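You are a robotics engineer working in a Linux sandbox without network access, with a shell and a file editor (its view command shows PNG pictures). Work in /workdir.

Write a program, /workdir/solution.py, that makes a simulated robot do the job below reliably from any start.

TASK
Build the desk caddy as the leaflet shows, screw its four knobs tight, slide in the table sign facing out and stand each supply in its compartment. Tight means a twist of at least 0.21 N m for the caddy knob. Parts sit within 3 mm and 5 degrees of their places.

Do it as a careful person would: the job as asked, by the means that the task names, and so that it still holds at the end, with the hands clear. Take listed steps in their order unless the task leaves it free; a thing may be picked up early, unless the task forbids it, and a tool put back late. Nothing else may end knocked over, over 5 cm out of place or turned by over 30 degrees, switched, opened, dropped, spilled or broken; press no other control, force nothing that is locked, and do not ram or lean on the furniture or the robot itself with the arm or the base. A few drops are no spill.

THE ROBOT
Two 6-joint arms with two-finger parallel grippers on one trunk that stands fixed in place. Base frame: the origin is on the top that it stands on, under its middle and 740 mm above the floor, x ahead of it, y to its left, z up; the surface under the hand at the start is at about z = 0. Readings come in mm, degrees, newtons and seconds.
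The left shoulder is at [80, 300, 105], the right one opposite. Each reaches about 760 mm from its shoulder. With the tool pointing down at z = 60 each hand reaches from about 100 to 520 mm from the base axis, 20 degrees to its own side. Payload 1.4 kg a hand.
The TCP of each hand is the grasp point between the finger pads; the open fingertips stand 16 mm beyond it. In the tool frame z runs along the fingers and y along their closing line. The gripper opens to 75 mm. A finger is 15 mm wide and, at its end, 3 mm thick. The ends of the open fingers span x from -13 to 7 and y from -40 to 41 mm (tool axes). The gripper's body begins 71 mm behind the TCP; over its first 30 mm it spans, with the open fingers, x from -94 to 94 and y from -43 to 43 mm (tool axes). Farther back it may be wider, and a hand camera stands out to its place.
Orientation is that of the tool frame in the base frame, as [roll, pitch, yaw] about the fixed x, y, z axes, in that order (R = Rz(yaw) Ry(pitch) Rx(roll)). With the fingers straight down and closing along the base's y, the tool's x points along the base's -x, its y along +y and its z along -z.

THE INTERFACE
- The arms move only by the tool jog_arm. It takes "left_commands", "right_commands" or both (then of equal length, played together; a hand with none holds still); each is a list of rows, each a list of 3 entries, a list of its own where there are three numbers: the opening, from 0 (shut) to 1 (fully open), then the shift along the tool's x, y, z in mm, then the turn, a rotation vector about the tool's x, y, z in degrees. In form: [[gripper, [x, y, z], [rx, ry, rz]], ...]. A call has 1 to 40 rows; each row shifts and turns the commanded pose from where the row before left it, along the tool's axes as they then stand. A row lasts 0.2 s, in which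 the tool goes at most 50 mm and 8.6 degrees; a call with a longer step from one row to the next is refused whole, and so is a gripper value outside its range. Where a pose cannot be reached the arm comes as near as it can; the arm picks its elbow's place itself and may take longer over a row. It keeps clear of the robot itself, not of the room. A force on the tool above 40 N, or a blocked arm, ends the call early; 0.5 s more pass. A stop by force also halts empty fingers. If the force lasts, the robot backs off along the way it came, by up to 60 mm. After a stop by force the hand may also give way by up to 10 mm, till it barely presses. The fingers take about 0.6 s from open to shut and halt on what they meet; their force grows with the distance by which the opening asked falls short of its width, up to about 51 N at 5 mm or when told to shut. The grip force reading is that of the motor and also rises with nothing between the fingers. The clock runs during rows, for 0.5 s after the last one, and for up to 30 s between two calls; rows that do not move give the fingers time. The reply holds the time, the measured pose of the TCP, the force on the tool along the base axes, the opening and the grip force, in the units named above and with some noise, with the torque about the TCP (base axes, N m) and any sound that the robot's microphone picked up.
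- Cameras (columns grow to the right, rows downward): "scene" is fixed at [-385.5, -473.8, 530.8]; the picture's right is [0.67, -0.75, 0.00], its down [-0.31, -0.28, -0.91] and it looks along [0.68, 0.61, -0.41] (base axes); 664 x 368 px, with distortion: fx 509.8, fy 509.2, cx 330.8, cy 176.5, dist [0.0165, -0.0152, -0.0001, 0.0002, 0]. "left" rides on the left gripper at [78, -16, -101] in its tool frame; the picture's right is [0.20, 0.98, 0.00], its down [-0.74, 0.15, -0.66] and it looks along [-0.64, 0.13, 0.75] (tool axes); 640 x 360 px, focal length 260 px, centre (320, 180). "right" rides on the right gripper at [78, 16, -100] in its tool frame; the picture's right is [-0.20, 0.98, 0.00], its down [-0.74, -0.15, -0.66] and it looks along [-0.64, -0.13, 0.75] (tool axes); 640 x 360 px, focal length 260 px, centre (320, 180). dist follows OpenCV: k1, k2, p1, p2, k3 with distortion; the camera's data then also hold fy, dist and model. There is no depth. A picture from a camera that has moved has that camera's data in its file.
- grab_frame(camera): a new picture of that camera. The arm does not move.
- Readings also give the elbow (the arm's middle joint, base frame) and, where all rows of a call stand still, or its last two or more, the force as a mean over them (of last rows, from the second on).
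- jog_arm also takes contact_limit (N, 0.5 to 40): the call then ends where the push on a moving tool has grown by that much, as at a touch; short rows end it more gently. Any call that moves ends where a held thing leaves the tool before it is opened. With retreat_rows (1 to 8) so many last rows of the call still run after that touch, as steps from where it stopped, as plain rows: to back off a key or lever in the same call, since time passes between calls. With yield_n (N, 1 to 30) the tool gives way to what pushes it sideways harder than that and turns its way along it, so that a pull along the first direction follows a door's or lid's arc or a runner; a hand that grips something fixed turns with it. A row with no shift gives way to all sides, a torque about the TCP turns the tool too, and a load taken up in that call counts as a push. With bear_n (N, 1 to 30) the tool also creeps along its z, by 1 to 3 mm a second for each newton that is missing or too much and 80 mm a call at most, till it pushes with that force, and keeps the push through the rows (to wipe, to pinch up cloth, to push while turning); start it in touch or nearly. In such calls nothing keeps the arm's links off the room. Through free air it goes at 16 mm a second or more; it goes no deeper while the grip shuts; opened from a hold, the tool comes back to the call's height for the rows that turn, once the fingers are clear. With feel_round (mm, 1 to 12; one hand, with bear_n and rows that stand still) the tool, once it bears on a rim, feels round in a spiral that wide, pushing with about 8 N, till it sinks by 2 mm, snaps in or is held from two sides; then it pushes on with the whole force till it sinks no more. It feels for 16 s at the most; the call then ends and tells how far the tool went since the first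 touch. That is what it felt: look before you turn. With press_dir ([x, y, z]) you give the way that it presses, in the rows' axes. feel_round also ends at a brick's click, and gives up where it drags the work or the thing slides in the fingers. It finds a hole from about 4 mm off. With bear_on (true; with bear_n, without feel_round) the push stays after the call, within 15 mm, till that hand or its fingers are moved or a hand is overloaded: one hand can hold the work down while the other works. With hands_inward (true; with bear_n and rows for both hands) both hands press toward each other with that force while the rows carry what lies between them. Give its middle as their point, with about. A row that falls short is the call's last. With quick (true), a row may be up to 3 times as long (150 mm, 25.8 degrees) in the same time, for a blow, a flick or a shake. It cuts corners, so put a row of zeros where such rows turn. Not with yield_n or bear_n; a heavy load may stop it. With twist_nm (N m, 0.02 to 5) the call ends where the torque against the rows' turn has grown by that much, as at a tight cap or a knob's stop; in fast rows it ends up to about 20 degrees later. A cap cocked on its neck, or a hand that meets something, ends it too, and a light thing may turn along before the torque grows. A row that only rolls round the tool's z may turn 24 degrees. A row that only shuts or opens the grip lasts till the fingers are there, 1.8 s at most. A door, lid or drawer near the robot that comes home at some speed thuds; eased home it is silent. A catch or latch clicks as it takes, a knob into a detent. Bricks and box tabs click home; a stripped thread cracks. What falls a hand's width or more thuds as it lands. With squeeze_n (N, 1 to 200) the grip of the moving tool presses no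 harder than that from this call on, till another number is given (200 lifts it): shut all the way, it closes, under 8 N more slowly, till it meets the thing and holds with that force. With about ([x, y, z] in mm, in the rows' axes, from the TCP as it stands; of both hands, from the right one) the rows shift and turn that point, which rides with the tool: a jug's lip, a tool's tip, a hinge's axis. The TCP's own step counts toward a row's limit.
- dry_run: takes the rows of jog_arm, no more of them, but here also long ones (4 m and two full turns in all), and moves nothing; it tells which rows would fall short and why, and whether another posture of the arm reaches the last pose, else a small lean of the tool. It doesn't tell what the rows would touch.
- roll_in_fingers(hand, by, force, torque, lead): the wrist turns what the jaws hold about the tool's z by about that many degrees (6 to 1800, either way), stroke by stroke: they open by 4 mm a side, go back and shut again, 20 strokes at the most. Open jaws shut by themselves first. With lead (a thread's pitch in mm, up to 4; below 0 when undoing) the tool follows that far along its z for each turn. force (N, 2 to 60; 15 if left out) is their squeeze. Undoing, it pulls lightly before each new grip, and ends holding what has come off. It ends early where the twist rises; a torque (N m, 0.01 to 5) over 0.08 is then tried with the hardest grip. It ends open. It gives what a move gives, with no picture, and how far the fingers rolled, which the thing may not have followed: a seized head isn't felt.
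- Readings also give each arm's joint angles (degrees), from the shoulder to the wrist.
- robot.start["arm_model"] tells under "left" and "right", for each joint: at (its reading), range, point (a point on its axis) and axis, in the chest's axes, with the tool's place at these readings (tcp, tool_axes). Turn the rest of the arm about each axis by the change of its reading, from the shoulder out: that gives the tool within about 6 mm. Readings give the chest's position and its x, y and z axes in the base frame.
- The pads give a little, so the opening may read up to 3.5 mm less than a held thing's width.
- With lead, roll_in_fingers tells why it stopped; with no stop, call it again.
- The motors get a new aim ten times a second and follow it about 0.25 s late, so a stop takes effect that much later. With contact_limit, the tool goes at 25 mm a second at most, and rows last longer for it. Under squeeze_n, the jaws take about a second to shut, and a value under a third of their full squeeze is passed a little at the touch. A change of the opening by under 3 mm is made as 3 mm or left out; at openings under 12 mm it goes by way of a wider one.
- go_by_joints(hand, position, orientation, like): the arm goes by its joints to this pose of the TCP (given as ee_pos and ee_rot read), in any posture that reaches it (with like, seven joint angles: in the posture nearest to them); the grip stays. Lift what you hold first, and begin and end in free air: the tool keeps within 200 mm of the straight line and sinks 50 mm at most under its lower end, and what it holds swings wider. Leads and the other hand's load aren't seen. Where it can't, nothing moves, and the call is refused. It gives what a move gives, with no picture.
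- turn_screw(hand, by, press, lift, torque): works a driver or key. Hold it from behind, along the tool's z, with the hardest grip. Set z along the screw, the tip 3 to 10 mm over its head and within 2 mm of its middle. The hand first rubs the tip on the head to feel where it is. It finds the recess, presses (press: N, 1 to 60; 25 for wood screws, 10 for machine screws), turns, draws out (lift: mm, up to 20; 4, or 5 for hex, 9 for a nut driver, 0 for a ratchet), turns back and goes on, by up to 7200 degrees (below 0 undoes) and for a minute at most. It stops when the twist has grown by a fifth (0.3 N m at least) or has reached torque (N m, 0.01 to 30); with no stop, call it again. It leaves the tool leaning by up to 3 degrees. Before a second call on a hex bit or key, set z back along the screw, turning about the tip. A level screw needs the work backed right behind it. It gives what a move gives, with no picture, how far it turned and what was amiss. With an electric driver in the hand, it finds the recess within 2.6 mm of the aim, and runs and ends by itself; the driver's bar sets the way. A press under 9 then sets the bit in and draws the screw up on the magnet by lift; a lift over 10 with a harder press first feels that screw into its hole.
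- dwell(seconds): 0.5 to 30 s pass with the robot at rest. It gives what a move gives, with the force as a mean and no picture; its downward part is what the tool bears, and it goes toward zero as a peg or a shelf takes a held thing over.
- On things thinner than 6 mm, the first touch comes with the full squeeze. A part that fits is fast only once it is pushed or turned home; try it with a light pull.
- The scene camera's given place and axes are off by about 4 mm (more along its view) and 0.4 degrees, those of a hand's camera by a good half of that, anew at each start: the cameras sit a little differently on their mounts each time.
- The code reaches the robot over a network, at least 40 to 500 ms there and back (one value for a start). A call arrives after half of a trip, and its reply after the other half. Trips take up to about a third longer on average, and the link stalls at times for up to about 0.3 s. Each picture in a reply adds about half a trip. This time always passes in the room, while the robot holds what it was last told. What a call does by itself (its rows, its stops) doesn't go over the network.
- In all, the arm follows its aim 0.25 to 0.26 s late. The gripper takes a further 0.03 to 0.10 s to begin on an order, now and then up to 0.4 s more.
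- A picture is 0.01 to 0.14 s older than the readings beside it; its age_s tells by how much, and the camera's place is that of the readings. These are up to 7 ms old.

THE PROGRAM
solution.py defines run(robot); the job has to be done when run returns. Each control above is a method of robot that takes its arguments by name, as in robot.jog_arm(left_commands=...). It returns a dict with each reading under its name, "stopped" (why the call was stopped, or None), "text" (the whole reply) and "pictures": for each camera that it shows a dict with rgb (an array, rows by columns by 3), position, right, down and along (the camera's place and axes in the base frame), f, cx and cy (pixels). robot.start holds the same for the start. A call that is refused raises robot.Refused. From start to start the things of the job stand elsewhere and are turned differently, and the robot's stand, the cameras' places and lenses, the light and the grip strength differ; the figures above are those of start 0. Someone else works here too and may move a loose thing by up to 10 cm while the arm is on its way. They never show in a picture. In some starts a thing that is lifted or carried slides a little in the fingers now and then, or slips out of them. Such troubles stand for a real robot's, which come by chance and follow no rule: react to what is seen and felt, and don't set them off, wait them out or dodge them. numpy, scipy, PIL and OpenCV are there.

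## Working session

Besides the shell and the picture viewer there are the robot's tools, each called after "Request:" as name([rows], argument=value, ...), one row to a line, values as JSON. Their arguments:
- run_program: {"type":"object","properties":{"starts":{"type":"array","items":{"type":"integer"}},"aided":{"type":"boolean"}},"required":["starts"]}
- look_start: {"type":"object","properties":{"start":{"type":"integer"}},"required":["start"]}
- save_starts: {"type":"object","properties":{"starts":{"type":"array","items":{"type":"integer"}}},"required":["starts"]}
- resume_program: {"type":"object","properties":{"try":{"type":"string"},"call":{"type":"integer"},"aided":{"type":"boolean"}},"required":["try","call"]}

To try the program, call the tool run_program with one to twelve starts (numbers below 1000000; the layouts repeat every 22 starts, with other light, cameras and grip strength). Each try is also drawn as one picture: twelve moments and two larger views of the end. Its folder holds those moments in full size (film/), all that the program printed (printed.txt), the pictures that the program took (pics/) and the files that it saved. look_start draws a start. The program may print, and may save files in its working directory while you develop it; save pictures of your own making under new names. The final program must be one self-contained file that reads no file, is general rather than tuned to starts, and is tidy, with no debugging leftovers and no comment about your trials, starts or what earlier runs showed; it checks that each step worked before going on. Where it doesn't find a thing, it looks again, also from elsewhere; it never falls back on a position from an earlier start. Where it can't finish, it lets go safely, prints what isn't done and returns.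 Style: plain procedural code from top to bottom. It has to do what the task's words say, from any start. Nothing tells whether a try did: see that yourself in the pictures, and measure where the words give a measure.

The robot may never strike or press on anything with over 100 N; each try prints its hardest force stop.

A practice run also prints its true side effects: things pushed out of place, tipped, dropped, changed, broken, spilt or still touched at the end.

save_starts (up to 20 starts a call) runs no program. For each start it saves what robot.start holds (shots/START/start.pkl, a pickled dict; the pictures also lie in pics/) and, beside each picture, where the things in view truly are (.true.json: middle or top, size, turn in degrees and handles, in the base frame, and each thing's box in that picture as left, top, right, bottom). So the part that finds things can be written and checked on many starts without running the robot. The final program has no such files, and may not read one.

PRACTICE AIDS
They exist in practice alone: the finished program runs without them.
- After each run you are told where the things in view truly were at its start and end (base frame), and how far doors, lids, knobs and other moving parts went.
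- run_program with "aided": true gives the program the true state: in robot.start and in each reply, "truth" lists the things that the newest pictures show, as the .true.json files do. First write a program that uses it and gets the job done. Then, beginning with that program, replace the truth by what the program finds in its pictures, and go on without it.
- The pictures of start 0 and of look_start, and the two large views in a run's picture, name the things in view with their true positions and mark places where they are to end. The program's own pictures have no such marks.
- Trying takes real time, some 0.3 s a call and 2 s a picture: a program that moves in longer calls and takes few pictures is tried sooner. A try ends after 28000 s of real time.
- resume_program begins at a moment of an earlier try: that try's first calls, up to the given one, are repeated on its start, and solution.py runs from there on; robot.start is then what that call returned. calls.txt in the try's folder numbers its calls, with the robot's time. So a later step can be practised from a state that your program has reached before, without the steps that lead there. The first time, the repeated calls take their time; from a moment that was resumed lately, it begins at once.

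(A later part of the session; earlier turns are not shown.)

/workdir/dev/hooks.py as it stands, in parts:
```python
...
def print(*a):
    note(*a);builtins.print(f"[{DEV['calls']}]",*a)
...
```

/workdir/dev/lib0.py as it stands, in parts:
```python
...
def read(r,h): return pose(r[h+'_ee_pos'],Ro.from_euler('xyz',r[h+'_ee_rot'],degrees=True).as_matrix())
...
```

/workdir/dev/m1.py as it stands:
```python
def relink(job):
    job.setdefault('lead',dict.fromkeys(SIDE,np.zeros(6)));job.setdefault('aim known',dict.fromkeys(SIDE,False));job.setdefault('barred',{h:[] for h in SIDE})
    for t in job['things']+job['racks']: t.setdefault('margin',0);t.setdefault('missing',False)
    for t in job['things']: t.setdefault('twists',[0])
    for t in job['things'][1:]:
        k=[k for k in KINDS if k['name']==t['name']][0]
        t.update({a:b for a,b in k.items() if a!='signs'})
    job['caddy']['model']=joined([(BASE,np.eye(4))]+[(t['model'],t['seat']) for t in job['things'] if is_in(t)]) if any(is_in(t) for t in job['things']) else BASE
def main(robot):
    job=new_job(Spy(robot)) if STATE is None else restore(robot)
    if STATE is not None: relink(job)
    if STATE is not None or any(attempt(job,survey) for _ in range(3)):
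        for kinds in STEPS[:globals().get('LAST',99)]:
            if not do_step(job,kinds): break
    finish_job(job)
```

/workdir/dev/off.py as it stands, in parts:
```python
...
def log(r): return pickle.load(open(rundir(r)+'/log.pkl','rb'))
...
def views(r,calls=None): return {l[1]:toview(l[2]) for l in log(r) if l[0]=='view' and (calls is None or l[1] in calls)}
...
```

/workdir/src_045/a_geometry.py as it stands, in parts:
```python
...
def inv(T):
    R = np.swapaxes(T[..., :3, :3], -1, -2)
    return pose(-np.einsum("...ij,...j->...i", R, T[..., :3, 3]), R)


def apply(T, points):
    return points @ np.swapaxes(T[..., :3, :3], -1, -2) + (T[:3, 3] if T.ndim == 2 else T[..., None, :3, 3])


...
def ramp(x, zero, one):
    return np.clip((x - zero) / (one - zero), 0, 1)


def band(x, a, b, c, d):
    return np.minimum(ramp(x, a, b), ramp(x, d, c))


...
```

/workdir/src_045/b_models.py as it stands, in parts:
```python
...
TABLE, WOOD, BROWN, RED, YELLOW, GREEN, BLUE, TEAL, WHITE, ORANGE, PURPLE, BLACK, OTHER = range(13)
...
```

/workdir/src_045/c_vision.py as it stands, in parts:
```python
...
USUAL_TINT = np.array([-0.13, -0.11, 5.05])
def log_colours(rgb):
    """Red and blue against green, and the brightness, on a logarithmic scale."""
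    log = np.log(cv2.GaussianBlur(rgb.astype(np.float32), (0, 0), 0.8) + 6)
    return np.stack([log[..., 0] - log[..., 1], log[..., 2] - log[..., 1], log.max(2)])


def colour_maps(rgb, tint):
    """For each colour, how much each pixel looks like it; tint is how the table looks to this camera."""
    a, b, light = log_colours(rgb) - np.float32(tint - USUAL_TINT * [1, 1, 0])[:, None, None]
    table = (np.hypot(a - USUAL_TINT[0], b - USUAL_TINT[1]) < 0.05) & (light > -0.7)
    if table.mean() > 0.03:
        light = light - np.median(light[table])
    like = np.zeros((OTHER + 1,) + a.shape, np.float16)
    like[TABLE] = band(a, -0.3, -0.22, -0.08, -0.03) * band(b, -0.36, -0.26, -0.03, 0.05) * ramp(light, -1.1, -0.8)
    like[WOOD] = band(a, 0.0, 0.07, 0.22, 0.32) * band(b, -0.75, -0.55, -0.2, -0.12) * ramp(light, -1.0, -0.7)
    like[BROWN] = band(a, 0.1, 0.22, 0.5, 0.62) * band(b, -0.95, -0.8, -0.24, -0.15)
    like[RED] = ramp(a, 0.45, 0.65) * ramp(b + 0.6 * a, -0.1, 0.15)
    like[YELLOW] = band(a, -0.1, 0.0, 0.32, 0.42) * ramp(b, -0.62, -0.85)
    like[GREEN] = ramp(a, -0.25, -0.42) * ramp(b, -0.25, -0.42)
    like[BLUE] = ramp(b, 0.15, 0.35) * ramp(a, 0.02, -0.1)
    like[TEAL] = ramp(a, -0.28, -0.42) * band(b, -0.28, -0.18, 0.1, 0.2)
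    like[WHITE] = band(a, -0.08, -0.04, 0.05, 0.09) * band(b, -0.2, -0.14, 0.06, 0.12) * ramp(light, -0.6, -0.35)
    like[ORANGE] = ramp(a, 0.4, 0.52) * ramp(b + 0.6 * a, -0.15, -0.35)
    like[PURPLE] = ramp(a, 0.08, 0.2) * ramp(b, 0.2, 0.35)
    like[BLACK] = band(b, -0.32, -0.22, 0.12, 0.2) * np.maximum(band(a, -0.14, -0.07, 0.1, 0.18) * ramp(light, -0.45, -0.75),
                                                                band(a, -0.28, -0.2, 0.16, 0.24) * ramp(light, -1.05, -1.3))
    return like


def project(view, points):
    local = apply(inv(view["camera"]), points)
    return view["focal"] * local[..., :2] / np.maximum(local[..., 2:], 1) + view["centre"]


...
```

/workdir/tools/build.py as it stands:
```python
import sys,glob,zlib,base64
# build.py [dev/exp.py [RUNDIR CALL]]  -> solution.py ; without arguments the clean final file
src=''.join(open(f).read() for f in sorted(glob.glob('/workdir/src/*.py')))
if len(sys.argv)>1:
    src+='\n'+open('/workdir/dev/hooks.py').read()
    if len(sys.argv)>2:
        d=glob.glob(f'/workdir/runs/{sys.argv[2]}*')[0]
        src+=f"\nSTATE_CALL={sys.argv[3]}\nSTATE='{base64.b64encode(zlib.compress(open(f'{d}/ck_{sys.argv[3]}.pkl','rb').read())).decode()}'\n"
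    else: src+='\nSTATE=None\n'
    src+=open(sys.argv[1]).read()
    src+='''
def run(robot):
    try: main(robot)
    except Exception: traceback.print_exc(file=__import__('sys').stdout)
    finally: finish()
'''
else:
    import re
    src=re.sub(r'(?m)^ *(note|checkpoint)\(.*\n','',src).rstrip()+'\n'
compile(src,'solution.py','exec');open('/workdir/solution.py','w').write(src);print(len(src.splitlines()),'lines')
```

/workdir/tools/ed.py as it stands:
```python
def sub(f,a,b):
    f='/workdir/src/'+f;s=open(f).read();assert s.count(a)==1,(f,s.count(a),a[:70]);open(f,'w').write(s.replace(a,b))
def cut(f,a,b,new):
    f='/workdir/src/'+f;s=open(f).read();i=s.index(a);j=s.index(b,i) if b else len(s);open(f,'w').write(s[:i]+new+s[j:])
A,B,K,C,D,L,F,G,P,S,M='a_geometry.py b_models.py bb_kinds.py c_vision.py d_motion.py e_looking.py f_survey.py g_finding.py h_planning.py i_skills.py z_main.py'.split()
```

View /workdir/v/v2.png

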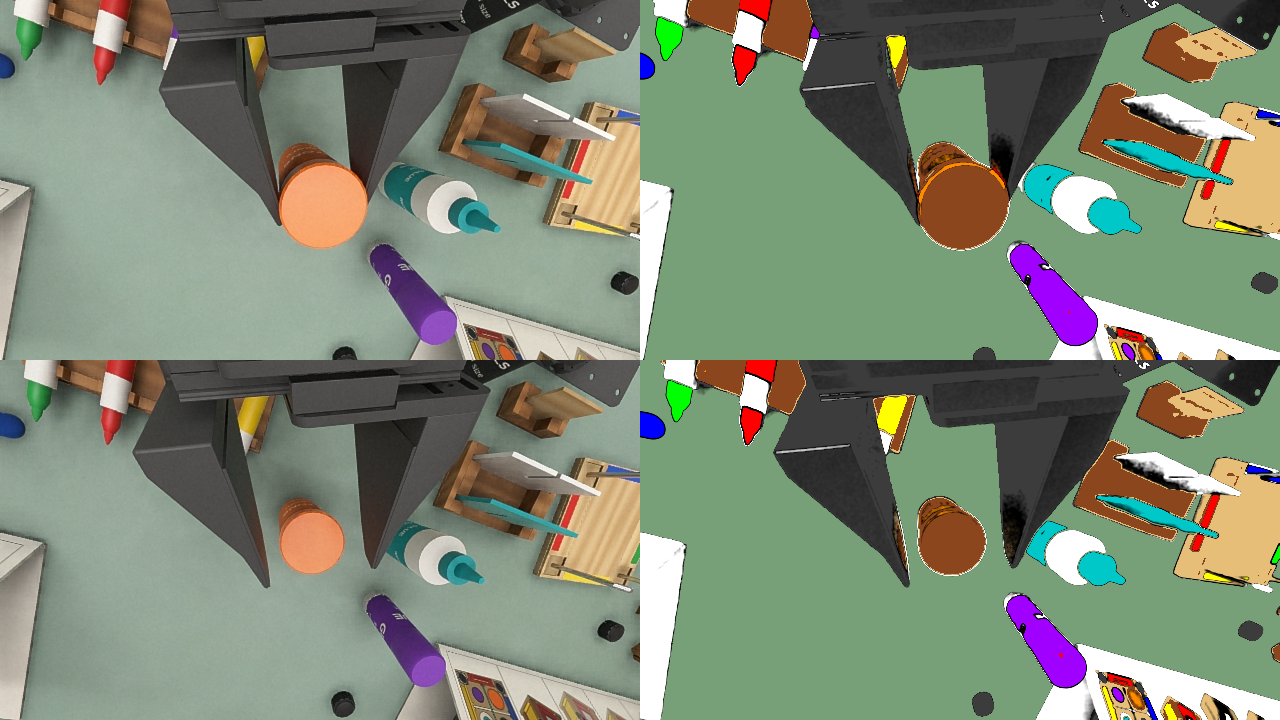

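```bash
cd /workdir; grep -n "def colour_share" -B2 -A34 src/c_vision.py; grep -n "def fit_on_table" -A26 src/e_looking.py; grep -n "def outline_scores" -A22 src/*.py; cat > /tmp/t.py <<'E'
exec(open('/workdir/dev/off.py').read())
V=views('048_start284',[429,439])
for (c,v),(x,y) in zip(V.items(),((322,205),(310,182))):
    L=log_colours(v['rgb'])[:,::-1,::-1];print(c,L[:,y,x],v['like'][:,::-1,::-1][:,y,x])
E
python3 /tmp/t.py
```

```text
211-
212-
213:def colour_share(view, bodies):
214-    """How much the visible part of the first body has the colours that it should have; a black lid may glare grey."""
215-    pixels = np.clip(project(view, apply(bodies[0]["pose"], bodies[0]["model"]["points"])), 0, 2 * view["centre"])
216-    (u0, v0), (u1, v1) = pixels.min(0), pixels.max(0)
217-    grid = np.stack(np.meshgrid(np.linspace(u0, u1, 30), np.linspace(v0, v1, 30)), -1).reshape(-1, 2)
218-    grid = grid[inside(view, grid)]
219-    _, who, colour = cast(bodies, view["camera"][:3, 3], rays(view, grid))
220-    mine = (who == 0) & (colour != OTHER)
221-    columns, rows = grid[mine].round().astype(int).T
222-    glare = 0.6 * view["like"][WHITE, rows, columns] * (colour[mine] == BLACK) * is_round(bodies[0])
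223-    return np.maximum(view["like"][colour[mine], rows, columns], glare).sum(dtype=float) / max(mine.sum(), 20)
224-
225-
226-def colour_match(view, bodies, share):
227-    """The colour share; any round lid may glare, so one whose outline fits very well passes without its colour."""
228-    return max(colour_share(view, bodies), 0.5 * ramp(share, 0.6, 0.85) * is_round(bodies[0]))
229-
230-
254:def fit_on_table(view, thing, around, span, tries, turn=0):
255-    """A copy of the thing, turned about its own upright, at the pose within span that fits the view best."""
256-    flip, fits = upright(0, 0, 0, turn), []
257-    thing = dict(thing, pose=thing["pose"] @ flip, rest=thing["rest"] @ flip)
258-    leeway = own_axes(thing["rest"], ON_TABLE) * [1, 1, 1, 1, 1, 1e-3 if is_round(thing) else 1 if shows_heading(view, thing) else 0.03]
259-    for start in likely_starts(view, [thing] + around, span):
260-        seen, poses = dict(thing, pose=start), shifted(start, 4, 1.5, (-3, 0, 3) if shows_heading(view, thing) else [0])
261-        seen["pose"] = poses[outline_scores(view, [seen] + around, poses, 2).argmax()]
262-        expected = raised(levelled(seen["pose"], seen["rest"]), np.clip((seen["pose"] - seen["rest"])[Z, 3], -5, 5))
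263-        seen["share"] = fit(view, [seen] + around, leeway, expected, ROUGH_TO_FINE[1:])
264-        seen["match"] = seen["share"] * colour_match(view, [seen] + around, seen["share"])
265-        fits.append(seen)
266-        if seen["share"] > 0.75 and seen["match"] > 0.4 or len(fits) == tries:
267-            break
268-    return max(fits, key=lambda seen: seen["share"] + seen["match"])
269-
270-
271-def locate(job, view, thing, span=6, tries=1):
272-    """Fits a standing thing to this view within span of where it was; tells how well it matches, 0 if it is not there."""
273-    around = scene(job, view, thing)[1:] + [rack_of(thing)] * thing["rack"]
274-    seen, count = fit_on_table(view, thing, around, span, tries), len(thing["signs"])
275-    if count > 1:
276-        if count == 2:
277-            signs = face_signs(view, [seen, fit_on_table(view, thing, around, span, tries, 180)], around)
278-        else:
279-            signs = groove_signs(view, [seen] + around)
280-        signs = np.maximum(signs - signs.max(), -3) * min(1.0, 200 / np.linalg.norm((view["camera"] - seen["pose"])[:3, 3])) ** 2
src/c_vision.py:186:def outline_scores(view, bodies, poses, blur=3):
src/c_vision.py-187-    """For each of these poses of the first body, how well the colours change across its outline."""
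src/c_vision.py-188-    edges = visible_edges(view, bodies)
src/c_vision.py-189-    chosen = np.flatnonzero(edges["sides"][:, 0] != edges["sides"][:, 1])
src/c_vision.py-190-    chosen = chosen[::1 + len(chosen) // 150]
src/c_vision.py-191-    scores = np.zeros(len(poses))
src/c_vision.py-192-    if len(chosen) < 8:
src/c_vision.py-193-        return scores
src/c_vision.py-194-    pixels = project(view, apply(poses, edges["points"][chosen]))
src/c_vision.py-195-    normals, sides = edges["normals"][chosen], edges["sides"][chosen]
src/c_vision.py-196-    for colour in set(np.unique(sides)) - {OTHER}:
src/c_vision.py-197-        image = cv2.GaussianBlur(view["like"][max(colour, TABLE)].astype(np.float32), (0, 0), blur)
src/c_vision.py-198-        for side, sign in ((0, -1), (1, 1)):
src/c_vision.py-199-            k = sides[:, side] == colour
src/c_vision.py-200-            if k.any():
src/c_vision.py-201-                across = sign * blur * normals[k]
src/c_vision.py-202-                scores += (sample(image, pixels[:, k] + across) - sample(image, pixels[:, k] - across)).sum(1)
src/c_vision.py-203-    return scores / len(chosen)
src/c_vision.py-204-
src/c_vision.py-205-
src/c_vision.py-206-def shifted(T, span, step, turns=(0,)):
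src/c_vision.py-207-    """Poses on a level grid round T, each with these turns."""
src/c_vision.py-208-    grid = np.arange(-span, span + 1e-6, step)
429 [ 0.37 -0.34  5.54] [0. 0. 1. 0. 0. 0. 0. 0. 0. 0. 0. 0. 0.]
439 [ 0.44 -0.33  5.49] [0. 0. 1. 0. 0. 0. 0. 0. 0. 0. 0. 0. 0.]
```

```bash
cd /workdir; sed -n 1,11p src/c_vision.py; cat > /tmp/t.py <<'E'
exec(open('/workdir/dev/off.py').read())
import os
R={'crayon tube':[],'post':[]}
for d in sorted(glob.glob('/workdir/runs/04[458]*')):
    if not os.path.exists(d+'/log.pkl'): continue
    for l in log(d.split('/')[-1]):
        if l[0]!='view': continue
        v=l[2];view=dict(camera=v['camera'],focal=v['f'],centre=v['c']);ch=None
        for t in v['things']:
            if t['name'] in R and t['state'] in('loose','held') and t['pose'][2,2]>.95:
                p=apply(t['pose'],np.array([[0,0,102.]] if t['name']!='post' else [[-8,-8,66.]]));dist=np.linalg.norm(p[0]-v['camera'][:3,3])
                u=project(view,p)[0].round().astype(int)
                if dist<190 and 5<u[0]<635 and 5<u[1]<355 and apply(inv(v['camera']),p)[0,2]>50:
                    if ch is None:
                        rgb=cv2.imdecode(v['png'],1);a,b,light=log_colours(rgb)-np.float32(v['tint']-USUAL_TINT*[1,1,0])[:,None,None]
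                        table=(np.hypot(a-USUAL_TINT[0],b-USUAL_TINT[1])<0.05)&(light>-0.7)
                        if table.mean()>.03: light=light-np.median(light[table])
                        ch=np.array([a,b,light])
                    x=ch[:,u[1],u[0]]
                    if x[0]>0.05: R[t['name']].append(np.r_[x,int(d[-3:])])
import cv2
im=np.full((600,1200,3),255,np.uint8)
for k,c in (('post',(255,0,0)),('crayon tube',(0,0,255))):
    A=np.array(R[k]);print(k,len(A),np.percentile(A[:,:3],[1,10,50,90,99],axis=0).T)
    for a,b,l,_ in A:
        cv2.circle(im,(int(a*600),int(-b*500)),2,c,-1);cv2.circle(im,(600+int(a*600),int(300-l*400)),2,c,-1)
for x in range(0,1200,60): cv2.line(im,(x,0),(x,600),(200,200,200))
for y in range(0,600,50): cv2.line(im,(0,y),(600,y),(200,200,200))
for y in range(20,600,40): cv2.line(im,(600,y),(1200,y),(200,200,200) if y!=300 else (0,0,0))
cv2.imwrite('v/v2.png',im)
E
python3 /tmp/t.py
```

```text
# ---------------------------------------------------------------- pictures

USUAL_TINT = np.array([-0.13, -0.11, 5.05])


def log_colours(rgb):
    """Red and blue against green, and the brightness, on a logarithmic scale."""
    log = np.log(cv2.GaussianBlur(rgb.astype(np.float32), (0, 0), 0.8) + 6)
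    return np.stack([log[..., 0] - log[..., 1], log[..., 2] - log[..., 1], log.max(2)])


post 541 [[ 0.15  0.25  0.32  0.36  0.38]
 [-0.57 -0.52 -0.44 -0.3  -0.22]
 [-1.3  -1.04 -0.37  0.1   0.24]]
crayon tube 183 [[ 0.18  0.27  0.53  0.65  0.72]
 [-1.08 -0.8  -0.52 -0.16 -0.11]
 [-0.76 -0.41  0.28  0.49  0.53]]
```

View /workdir/v/v2.png

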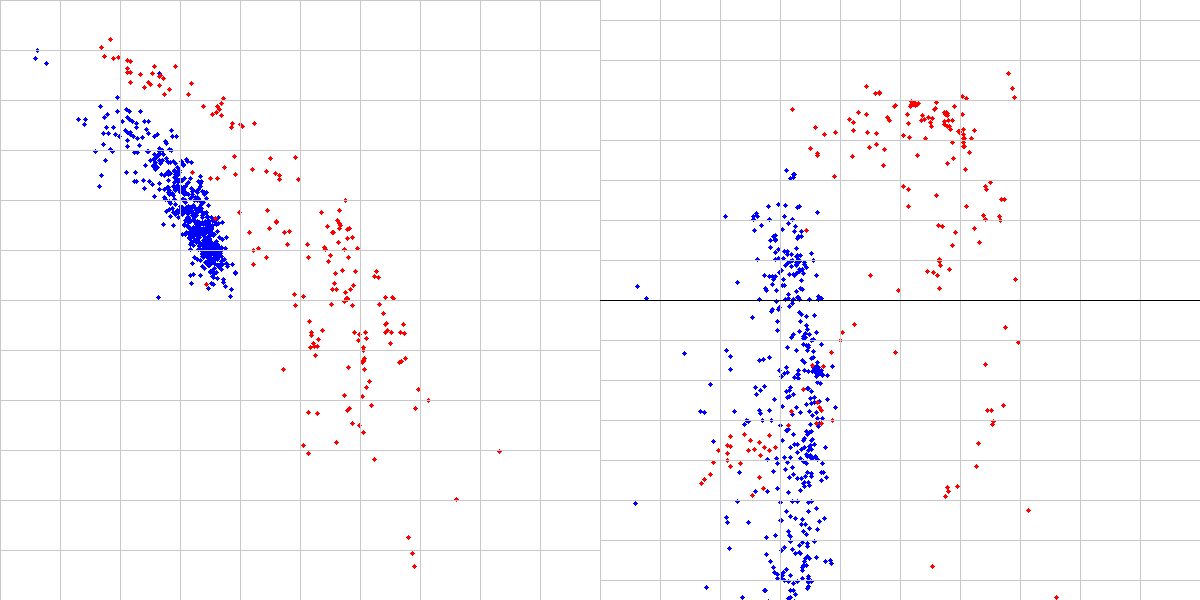

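```bash
cd /workdir; cat > /tmp/e.py <<'E'
exec(open('/workdir/tools/ed.py').read())
sub(C,'''    like[ORANGE] = ramp(a, 0.4, 0.52) * ramp(b + 0.6 * a, -0.15, -0.35)
''','''    like[ORANGE] = np.maximum(ramp(a, 0.4, 0.52) * ramp(b + 0.6 * a, -0.15, -0.35),
                              ramp(a, 0.28, 0.36) * band(b, -0.8, -0.65, -0.25, -0.18) * ramp(light, 0.22, 0.32))
''')
E
python3 /tmp/e.py; sed -i 's/if x\[0\]>0.05: R.*/if t["name"]!="post" and 0.1<x[0]<.35 and x[1]>-.22 and x[2]<-.2: R["post"].append(cv2.circle(rgb[...,::-1].copy(),tuple(map(int,u)),5,(255,0,255))[::-1,::-1]);print(d[-3:],l[1],t["state"],end="; ")/; /^import cv2/,$d' /tmp/t.py; cat >> /tmp/t.py <<'E'
I=R['post'];I=[I[k] for k in np.linspace(0,len(I)-1,4).astype(int)];cv2.imwrite('v/v2.png',np.vstack([np.hstack(I[:2]),np.hstack(I[2:])]))
E
python3 /tmp/t.py
```

```text
311 1840 held; 311 1843 held; 311 1846 held; 311 1848 held; 313 1289 held; 313 1292 held; 313 1295 held; 313 1297 held; 313 1299 held; 327 1497 held; 327 1500 held; 327 1503 held; 327 1505 held; 331 1219 held; 331 1222 held; 331 1225 held; 331 1227 held; 336 1077 held; 336 1080 held; 336 1083 held; 336 1085 held; 339 1419 held; 339 1422 held; 339 1425 held; 339 1427 held; 344 1366 held; 344 1369 held; 344 1372 held; 344 1374 held; 
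```

View /workdir/v/v2.png

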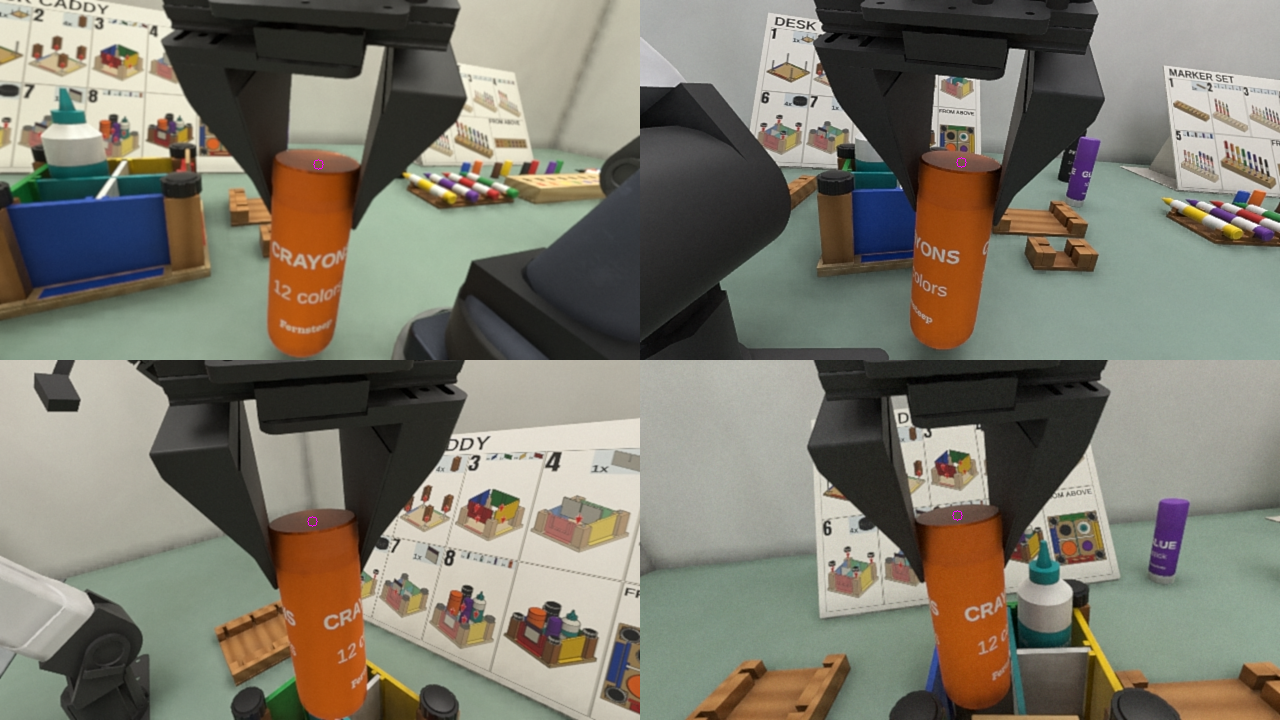

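```bash
cd /workdir; cp -r src src_049; python3 tools/build.py dev/m1.py
```

```text
2427 lines
```

Request:
run_program(starts=[352,354,356,359,360,363,364,368])

```text
start 352: the program ran to its end; ended at 750 s after 378 calls; force stops 0; side effects: none; picture: runs/049_start352/film.png
truly, at the start (base frame, mm): caddy base middle [263.0, 215.0, 40.0], turned 87.0 degrees; corner post middle [325.0, 504.0, 33.0], turned 103.0 degrees; corner post middle [297.0, 580.0, 33.0], turned -103.0 degrees; red caddy wall middle [203.0, 405.0, 36.0], turned -90.0 degrees; yellow caddy wall middle [294.0, 405.0, 36.0], turned -90.0 degrees; green caddy wall middle [338.0, 405.0, 36.0], turned -90.0 degrees; blue caddy wall middle [250.0, 405.0, 36.0], turned -90.0 degrees; lower divider middle [255.0, 45.0, 35.0], turned -90.0 degrees; upper divider middle [295.0, 45.0, 35.0], turned -90.0 degrees; table sign middle [190.0, 45.0, 30.0], turned -90.0 degrees; crayon tube middle [364.0, 60.0, 51.0], turned 76.0 degrees; glue stick middle [125.0, -156.0, 55.0], turned -11.0 degrees; glue bottle middle [73.0, 125.0, 65.0], turned -99.0 degrees; pencil tube middle [219.0, -61.0, 56.0], turned 62.0 degrees; caddy knob middle [404.0, 351.0, 7.0], turned 82.0 degrees; caddy knob middle [400.0, 182.0, 7.0], turned 50.0 degrees
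truly, at the end (base frame, mm): caddy base middle [262.0, 212.0, 40.0], turned 60.0 degrees; corner post middle [325.0, 504.0, 33.0], turned 103.0 degrees; corner post middle [242.0, 286.0, 40.0], turned -120.0 degrees; corner post middle [188.0, 193.0, 40.0], turned -30.0 degrees; red caddy wall middle [203.0, 405.0, 36.0], turned -90.0 degrees; yellow caddy wall middle [294.0, 405.0, 36.0], turned -90.0 degrees; blue caddy wall middle [250.0, 405.0, 36.0], turned -90.0 degrees; lower divider middle [255.0, 45.0, 35.0], turned -90.0 degrees; upper divider middle [295.0, 45.0, 35.0], turned -90.0 degrees; crayon tube middle [362.0, 33.0, 51.0], turned -9.0 degrees; glue stick middle [125.0, -156.0, 55.0], turned -11.0 degrees; glue bottle middle [73.0, 125.0, 65.0], turned -99.0 degrees; pencil tube middle [219.0, -61.0, 56.0], turned 62.0 degrees; caddy knob middle [140.0, -47.0, 7.0], turned 47.0 degrees; caddy knob middle [373.0, -66.0, 7.0], turned 137.0 degrees; green marker middle [293.0, -355.0, 20.0], turned -90.0 degrees
[313] Trouble: no hand can get on with the post
[314] Trouble: no hand can get on with the post
[315] Trouble: no hand can get on with the post
[368] Trouble: no hand can get on with the post
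[369] Trouble: no hand can get on with the post
[370] Trouble: no hand can get on with the post
[371] Trouble: no hand can get on with the post
[372] Trouble: no hand can get on with the post
[373] Trouble: no hand can get on with the post
[378] Not done: glue bottle, crayon tube, glue stick, pencil tube, red wall, yellow wall, green wall, blue wall, upper divider, lower divider, table sign, post, knob, knob, knob, knob

start 354: the program ran to its end; ended at 2228 s after 1384 calls; force stops 0; side effects: none; picture: runs/049_start354/film.png
truly, at the start (base frame, mm): caddy base middle [278.0, -180.0, 40.0], turned 100.0 degrees; corner post middle [126.0, 36.0, 33.0], turned -101.0 degrees; corner post middle [412.0, -51.0, 33.0], turned 168.0 degrees; corner post middle [178.0, 112.0, 33.0], turned -153.0 degrees; corner post middle [417.0, 74.0, 33.0], turned 68.0 degrees; red caddy wall middle [203.0, 5.0, 36.0], turned -90.0 degrees; yellow caddy wall middle [294.0, 5.0, 36.0], turned -90.0 degrees; green caddy wall middle [338.0, 5.0, 36.0], turned -90.0 degrees; blue caddy wall middle [250.0, 5.0, 36.0], turned -90.0 degrees; lower divider middle [255.0, -355.0, 35.0], turned -90.0 degrees; upper divider middle [295.0, -355.0, 35.0], turned -90.0 degrees; table sign middle [190.0, -355.0, 30.0], turned -90.0 degrees; crayon tube middle [349.0, -464.0, 51.0], turned 164.0 degrees; glue bottle middle [432.0, -410.0, 65.0], turned 125.0 degrees; pencil tube middle [412.0, -510.0, 56.0], turned 168.0 degrees; caddy knob middle [133.0, -218.0, 7.0], turned -127.0 degrees
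truly, at the end (base frame, mm): caddy base middle [243.0, -155.0, 40.0], turned -96.0 degrees; corner post middle [194.0, -96.0, 40.0], turned -96.0 degrees; corner post middle [184.0, -204.0, 40.0], turned -6.0 degrees; corner post middle [302.0, -107.0, 40.0], turned 174.0 degrees; red caddy wall middle [188.0, -150.0, 41.0], turned -96.0 degrees; yellow caddy wall middle [238.0, -207.0, 41.0], turned -6.0 degrees; green caddy wall middle [295.0, -161.0, 41.0], turned 84.0 degrees; blue caddy wall middle [249.0, -104.0, 41.0], turned 175.0 degrees; lower divider middle [243.0, -156.0, 40.0], turned -96.0 degrees; upper divider middle [243.0, -155.0, 40.0], turned -6.0 degrees; table sign middle [184.0, -150.0, 63.0], turned -96.0 degrees; crayon tube middle [221.0, -127.0, 61.0], turned 112.0 degrees; glue stick middle [214.0, -180.0, 65.0], turned -3.0 degrees; glue bottle middle [262.0, -182.0, 75.0], turned 60.0 degrees; pencil tube middle [270.0, -125.0, 66.0], turned -138.0 degrees; caddy knob middle [195.0, -96.0, 80.0], turned 130.0 degrees
[1384] The caddy is built and filled.

start 356: the program ran to its end; ended at 2828 s after 1382 calls; force stops 0; side effects: none; picture: runs/049_start356/film.png
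truly, at the start (base frame, mm): caddy base middle [244.0, 15.0, 40.0], turned 75.0 degrees; corner post middle [88.0, 22.0, 33.0], turned -63.0 degrees; corner post middle [191.0, 295.0, 33.0], turned 78.0 degrees; corner post middle [432.0, 227.0, 33.0], turned 12.0 degrees; corner post middle [368.0, 347.0, 33.0], turned -54.0 degrees; red caddy wall middle [203.0, 205.0, 36.0], turned -90.0 degrees; yellow caddy wall middle [294.0, 205.0, 36.0], turned -90.0 degrees; green caddy wall middle [338.0, 205.0, 36.0], turned -90.0 degrees; blue caddy wall middle [250.0, 205.0, 36.0], turned -90.0 degrees; lower divider middle [255.0, -155.0, 35.0], turned -90.0 degrees; upper divider middle [295.0, -155.0, 35.0], turned -90.0 degrees; table sign middle [190.0, -155.0, 30.0], turned -90.0 degrees; crayon tube middle [94.0, -132.0, 51.0], turned 8.0 degrees; glue stick middle [140.0, -191.0, 55.0], turned 144.0 degrees; glue bottle middle [391.0, -91.0, 65.0], turned -13.0 degrees; pencil tube middle [339.0, -192.0, 56.0], turned -50.0 degrees
truly, at the end (base frame, mm): caddy base middle [233.0, 18.0, 40.0], turned -60.0 degrees; corner post middle [252.0, 92.0, 40.0], turned -150.0 degrees; corner post middle [213.0, -56.0, 40.0], turned 30.0 degrees; corner post middle [159.0, 38.0, 40.0], turned -60.0 degrees; corner post middle [306.0, -1.0, 40.0], turned 120.0 degrees; red caddy wall middle [185.0, -10.0, 41.0], turned -60.0 degrees; yellow caddy wall middle [259.0, -27.0, 41.0], turned 30.0 degrees; green caddy wall middle [277.0, 45.0, 41.0], turned 120.0 degrees; blue caddy wall middle [206.0, 63.0, 41.0], turned -150.0 degrees; lower divider middle [232.0, 18.0, 40.0], turned -60.0 degrees; upper divider middle [232.0, 18.0, 40.0], turned -149.0 degrees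; table sign middle [182.0, -12.0, 63.0], turned -60.0 degrees; crayon tube middle [197.0, 29.0, 61.0], turned -36.0 degrees; glue stick middle [218.0, -19.0, 65.0], turned -172.0 degrees; glue bottle middle [263.0, 7.0, 75.0], turned -14.0 degrees; pencil tube middle [240.0, 52.0, 66.0], turned -21.0 degrees
[727] Trouble: the hand does not settle over the knob
[1382] The caddy is built and filled.

start 359: the program ran to its end; ended at 2782 s after 1494 calls; force stops 0; side effects: none; picture: runs/049_start359/film.png
truly, at the start (base frame, mm): caddy base middle [260.0, -130.0, 40.0], turned -90.0 degrees; corner post middle [161.0, 170.0, 33.0], turned -154.0 degrees; corner post middle [232.0, 173.0, 33.0], turned -30.0 degrees; corner post middle [322.0, 215.0, 33.0], turned 123.0 degrees; corner post middle [270.0, 229.0, 33.0], turned -178.0 degrees; red caddy wall middle [203.0, 55.0, 36.0], turned -90.0 degrees; green caddy wall middle [338.0, 55.0, 36.0], turned -90.0 degrees; lower divider middle [255.0, -305.0, 35.0], turned -90.0 degrees; upper divider middle [295.0, -305.0, 35.0], turned -90.0 degrees; table sign middle [190.0, -305.0, 30.0], turned -90.0 degrees; crayon tube middle [560.0, -423.0, 51.0], turned -29.0 degrees; glue stick middle [428.0, -300.0, 55.0], turned 145.0 degrees; glue bottle middle [96.0, -442.0, 65.0], turned 94.0 degrees; pencil tube middle [207.0, -447.0, 56.0], turned -55.0 degrees; caddy knob middle [126.0, -249.0, 7.0], turned 15.0 degrees; caddy knob middle [414.0, -422.0, 7.0], turned -118.0 degrees
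truly, at the end (base frame, mm): caddy base middle [250.0, -112.0, 40.0], turned 83.0 degrees; corner post middle [203.0, -52.0, 40.0], turned -97.0 degrees; corner post middle [297.0, -172.0, 40.0], turned 83.0 degrees; corner post middle [310.0, -64.0, 40.0], turned 173.0 degrees; corner post middle [191.0, -159.0, 40.0], turned -7.0 degrees; red caddy wall middle [305.0, -118.0, 41.0], turned 83.0 degrees; yellow caddy wall middle [256.0, -60.0, 41.0], turned 173.0 degrees; green caddy wall middle [199.0, -106.0, 41.0], turned -97.0 degrees; blue caddy wall middle [244.0, -164.0, 41.0], turned -7.0 degrees; lower divider middle [250.0, -112.0, 40.0], turned 83.0 degrees; upper divider middle [250.0, -112.0, 40.0], turned -7.0 degrees; table sign middle [308.0, -119.0, 63.0], turned 83.0 degrees; crayon tube middle [271.0, -140.0, 61.0], turned 54.0 degrees; glue stick middle [276.0, -93.0, 65.0], turned -161.0 degrees; glue bottle middle [227.0, -87.0, 75.0], turned -107.0 degrees; pencil tube middle [221.0, -135.0, 66.0], turned 59.0 degrees
[237] Trouble: the post does not go in
[494] Trouble: a pose is out of reach
[584] Trouble: the yellow wall does not go in
[618] Trouble: a pose is out of reach
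[700] Trouble: a pose is out of reach
[1494] The caddy is built and filled.

start 360: the program ran to its end; ended at 2932 s after 1843 calls; force stops 0; side effects: none; picture: runs/049_start360/film.png
truly, at the start (base frame, mm): caddy base middle [161.0, -69.0, 40.0], turned -62.0 degrees; corner post middle [388.0, 200.0, 33.0], turned 44.0 degrees; corner post middle [362.0, -97.0, 33.0], turned -89.0 degrees; corner post middle [44.0, 158.0, 33.0], turned 166.0 degrees; corner post middle [258.0, 340.0, 33.0], turned -91.0 degrees; red caddy wall middle [203.0, 105.0, 36.0], turned -90.0 degrees; yellow caddy wall middle [294.0, 105.0, 36.0], turned -90.0 degrees; green caddy wall middle [338.0, 105.0, 36.0], turned -90.0 degrees; blue caddy wall middle [250.0, 105.0, 36.0], turned -90.0 degrees; lower divider middle [255.0, -255.0, 35.0], turned -90.0 degrees; upper divider middle [295.0, -255.0, 35.0], turned -90.0 degrees; table sign middle [190.0, -255.0, 30.0], turned -90.0 degrees; crayon tube middle [310.0, -372.0, 51.0], turned -170.0 degrees; glue stick middle [216.0, -377.0, 55.0], turned 144.0 degrees; glue bottle middle [115.0, -100.0, 29.0], turned 157.0 degrees; pencil tube middle [473.0, -386.0, 56.0], turned 116.0 degrees
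truly, at the end (base frame, mm): caddy base middle [142.0, -69.0, 40.0], turned 140.0 degrees; corner post middle [218.0, -62.0, 40.0], turned 140.0 degrees; corner post middle [135.0, 7.0, 40.0], turned -130.0 degrees; corner post middle [66.0, -76.0, 40.0], turned -39.0 degrees; corner post middle [149.0, -145.0, 40.0], turned 51.0 degrees; red caddy wall middle [177.0, -27.0, 41.0], turned 140.0 degrees; yellow caddy wall middle [102.0, -36.0, 41.0], turned -130.0 degrees; green caddy wall middle [109.0, -110.0, 41.0], turned -39.0 degrees; blue caddy wall middle [182.0, -102.0, 41.0], turned 50.0 degrees; lower divider middle [142.0, -69.0, 40.0], turned 140.0 degrees; upper divider middle [142.0, -69.0, 40.0], turned -129.0 degrees; table sign middle [179.0, -24.0, 63.0], turned 140.0 degrees; crayon tube middle [174.0, -66.0, 61.0], turned 15.0 degrees; glue stick middle [138.0, -32.0, 65.0], turned 150.0 degrees; glue bottle middle [104.0, -71.0, 75.0], turned -119.0 degrees; pencil tube middle [140.0, -108.0, 66.0], turned 135.0 degrees
[1128] Trouble: a pose is out of reach
[1350] Trouble: a pose is out of reach
[1689] Trouble: stopped in row 4 (right hand): the held thing left the tool
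[1843] The caddy is built and filled.

start 363: the program ran to its end; ended at 2292 s after 1255 calls; force stops 0; side effects: none; picture: runs/049_start363/film.png
truly, at the start (base frame, mm): caddy base middle [212.0, 226.0, 40.0], turned -73.0 degrees; corner post middle [65.0, 493.0, 33.0], turned 49.0 degrees; corner post middle [105.0, 542.0, 33.0], turned -94.0 degrees; red caddy wall middle [203.0, 405.0, 36.0], turned -90.0 degrees; yellow caddy wall middle [294.0, 405.0, 36.0], turned -90.0 degrees; green caddy wall middle [338.0, 405.0, 36.0], turned -90.0 degrees; blue caddy wall middle [250.0, 405.0, 36.0], turned -90.0 degrees; lower divider middle [255.0, 45.0, 35.0], turned -90.0 degrees; upper divider middle [295.0, 45.0, 35.0], turned -90.0 degrees; table sign middle [190.0, 45.0, 30.0], turned -90.0 degrees; crayon tube middle [137.0, -161.0, 51.0], turned -63.0 degrees; glue stick middle [312.0, -77.0, 55.0], turned -57.0 degrees; glue bottle middle [120.0, 9.0, 65.0], turned -151.0 degrees; pencil tube middle [119.0, -59.0, 56.0], turned -108.0 degrees; caddy knob middle [313.0, -133.0, 7.0], turned 80.0 degrees; caddy knob middle [413.0, -123.0, 7.0], turned 153.0 degrees
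truly, at the end (base frame, mm): caddy base middle [323.0, 232.0, 40.0], turned 27.0 degrees; corner post middle [347.0, 305.0, 40.0], turned -154.0 degrees; corner post middle [396.0, 208.0, 40.0], turned 117.0 degrees; corner post middle [299.0, 160.0, 40.0], turned 27.0 degrees; corner post middle [250.0, 257.0, 40.0], turned -64.0 degrees; red caddy wall middle [348.0, 183.0, 41.0], turned 27.0 degrees; yellow caddy wall middle [369.0, 256.0, 41.0], turned 117.0 degrees; green caddy wall middle [300.0, 279.0, 41.0], turned -153.0 degrees; blue caddy wall middle [277.0, 209.0, 41.0], turned -64.0 degrees; lower divider middle [323.0, 233.0, 40.0], turned -153.0 degrees; upper divider middle [323.0, 233.0, 40.0], turned 116.0 degrees; table sign middle [350.0, 180.0, 63.0], turned 27.0 degrees; crayon tube middle [310.0, 199.0, 61.0], turned -21.0 degrees; glue stick middle [356.0, 219.0, 65.0], turned -1.0 degrees; glue bottle middle [333.0, 267.0, 75.0], turned 176.0 degrees; pencil tube middle [286.0, 244.0, 66.0], turned -81.0 degrees
[1255] The caddy is built and filled.

start 364: the program ran to its end; ended at 2319 s after 1467 calls; force stops 0; side effects: none; picture: runs/049_start364/film.png
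truly, at the start (base frame, mm): caddy base middle [188.0, -55.0, 40.0], turned -108.0 degrees; corner post middle [388.0, 72.0, 33.0], turned -173.0 degrees; corner post middle [395.0, 232.0, 33.0], turned -173.0 degrees; corner post middle [273.0, 222.0, 33.0], turned -111.0 degrees; corner post middle [23.0, 122.0, 33.0], turned -60.0 degrees; yellow caddy wall middle [294.0, 105.0, 36.0], turned -90.0 degrees; green caddy wall middle [338.0, 105.0, 36.0], turned -90.0 degrees; blue caddy wall middle [250.0, 105.0, 36.0], turned -90.0 degrees; lower divider middle [255.0, -255.0, 35.0], turned -90.0 degrees; upper divider middle [295.0, -255.0, 35.0], turned -90.0 degrees; table sign middle [190.0, -255.0, 30.0], turned -90.0 degrees; crayon tube middle [390.0, -94.0, 51.0], turned 167.0 degrees; glue stick middle [393.0, -165.0, 55.0], turned 31.0 degrees; glue bottle middle [39.0, -157.0, 65.0], turned 104.0 degrees; pencil tube middle [317.0, -149.0, 56.0], turned 97.0 degrees; caddy knob middle [397.0, 298.0, 7.0], turned 162.0 degrees
truly, at the end (base frame, mm): caddy base middle [151.0, -28.0, 40.0], turned -119.0 degrees; corner post middle [172.0, -102.0, 40.0], turned 61.0 degrees; corner post middle [224.0, -7.0, 40.0], turned 150.0 degrees; corner post middle [77.0, -49.0, 40.0], turned -29.0 degrees; red caddy wall middle [102.0, -1.0, 41.0], turned -119.0 degrees; yellow caddy wall middle [125.0, -74.0, 41.0], turned -29.0 degrees; green caddy wall middle [196.0, -54.0, 41.0], turned 61.0 degrees; blue caddy wall middle [176.0, 18.0, 41.0], turned 151.0 degrees; lower divider middle [151.0, -28.0, 40.0], turned 61.0 degrees; upper divider middle [151.0, -28.0, 40.0], turned 151.0 degrees; table sign middle [100.0, 1.0, 63.0], turned -119.0 degrees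; crayon tube middle [139.0, 7.0, 61.0], turned 124.0 degrees; glue stick middle [116.0, -38.0, 65.0], turned 33.0 degrees; glue bottle middle [159.0, -66.0, 75.0], turned 122.0 degrees; pencil tube middle [183.0, -18.0, 66.0], turned -22.0 degrees; caddy knob middle [172.0, -101.0, 80.0], turned 34.0 degrees
[1094] Trouble: something is in the hand's way
[1110] Trouble: something is in the hand's way
[1467] The caddy is built and filled.

start 368: the program ran to its end; ended at 2834 s after 1649 calls; force stops 0; side effects: caddy sign is still touched; picture: runs/049_start368/film.png
truly, at the start (base frame, mm): caddy base middle [143.0, 1.0, 40.0], turned 178.0 degrees; corner post middle [30.0, 122.0, 33.0], turned 167.0 degrees; corner post middle [353.0, 37.0, 33.0], turned 132.0 degrees; corner post middle [311.0, 422.0, 33.0], turned -122.0 degrees; corner post middle [403.0, 263.0, 33.0], turned 179.0 degrees; red caddy wall middle [203.0, 155.0, 36.0], turned -90.0 degrees; yellow caddy wall middle [294.0, 155.0, 36.0], turned -90.0 degrees; green caddy wall middle [338.0, 155.0, 36.0], turned -90.0 degrees; blue caddy wall middle [250.0, 155.0, 36.0], turned -90.0 degrees; lower divider middle [255.0, -205.0, 35.0], turned -90.0 degrees; upper divider middle [295.0, -205.0, 35.0], turned -90.0 degrees; crayon tube middle [250.0, -321.0, 51.0], turned -32.0 degrees; glue stick middle [393.0, -283.0, 55.0], turned 130.0 degrees; glue bottle middle [262.0, -81.0, 65.0], turned 87.0 degrees; pencil tube middle [429.0, -393.0, 56.0], turned 2.0 degrees; caddy knob middle [396.0, -120.0, 7.0], turned -140.0 degrees
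truly, at the end (base frame, mm): caddy base middle [148.0, -5.0, 40.0], turned 35.0 degrees; corner post middle [73.0, 7.0, 40.0], turned -54.0 degrees; corner post middle [161.0, 70.0, 40.0], turned -145.0 degrees; corner post middle [135.0, -81.0, 40.0], turned 35.0 degrees; red caddy wall middle [180.0, -51.0, 41.0], turned 35.0 degrees; yellow caddy wall middle [191.0, 24.0, 41.0], turned 125.0 degrees; green caddy wall middle [118.0, 37.0, 41.0], turned -145.0 degrees; blue caddy wall middle [106.0, -35.0, 41.0], turned -55.0 degrees; lower divider middle [148.0, -6.0, 40.0], turned 35.0 degrees; upper divider middle [148.0, -5.0, 40.0], turned 125.0 degrees; table sign middle [280.0, -360.0, 315.0], turned -13.0 degrees; crayon tube middle [250.0, -321.0, 51.0], turned -32.0 degrees; glue stick middle [393.0, -283.0, 55.0], turned 130.0 degrees; glue bottle middle [262.0, -81.0, 65.0], turned 87.0 degrees; pencil tube middle [429.0, -393.0, 56.0], turned 2.0 degrees; caddy knob middle [73.0, 7.0, 80.0], turned -111.0 degrees
[973] Trouble: the knob is not where it was
[1524] Trouble: a pose is out of reach
[1531] Trouble: a pose is out of reach
[1567] Trouble: a pose is out of reach
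[1574] Trouble: a pose is out of reach
[1587] Trouble: the table sign does not go back into its rack
[1592] Trouble: a pose is out of reach
[1605] Trouble: the table sign does not go back into its rack
[1618] Trouble: the table sign does not go back into its rack
[1631] Trouble: the table sign does not go back into its rack
[1644] Trouble: the table sign does not go back into its rack
[1649] Not done: glue bottle, crayon tube, glue stick, pencil tube, table sign
```

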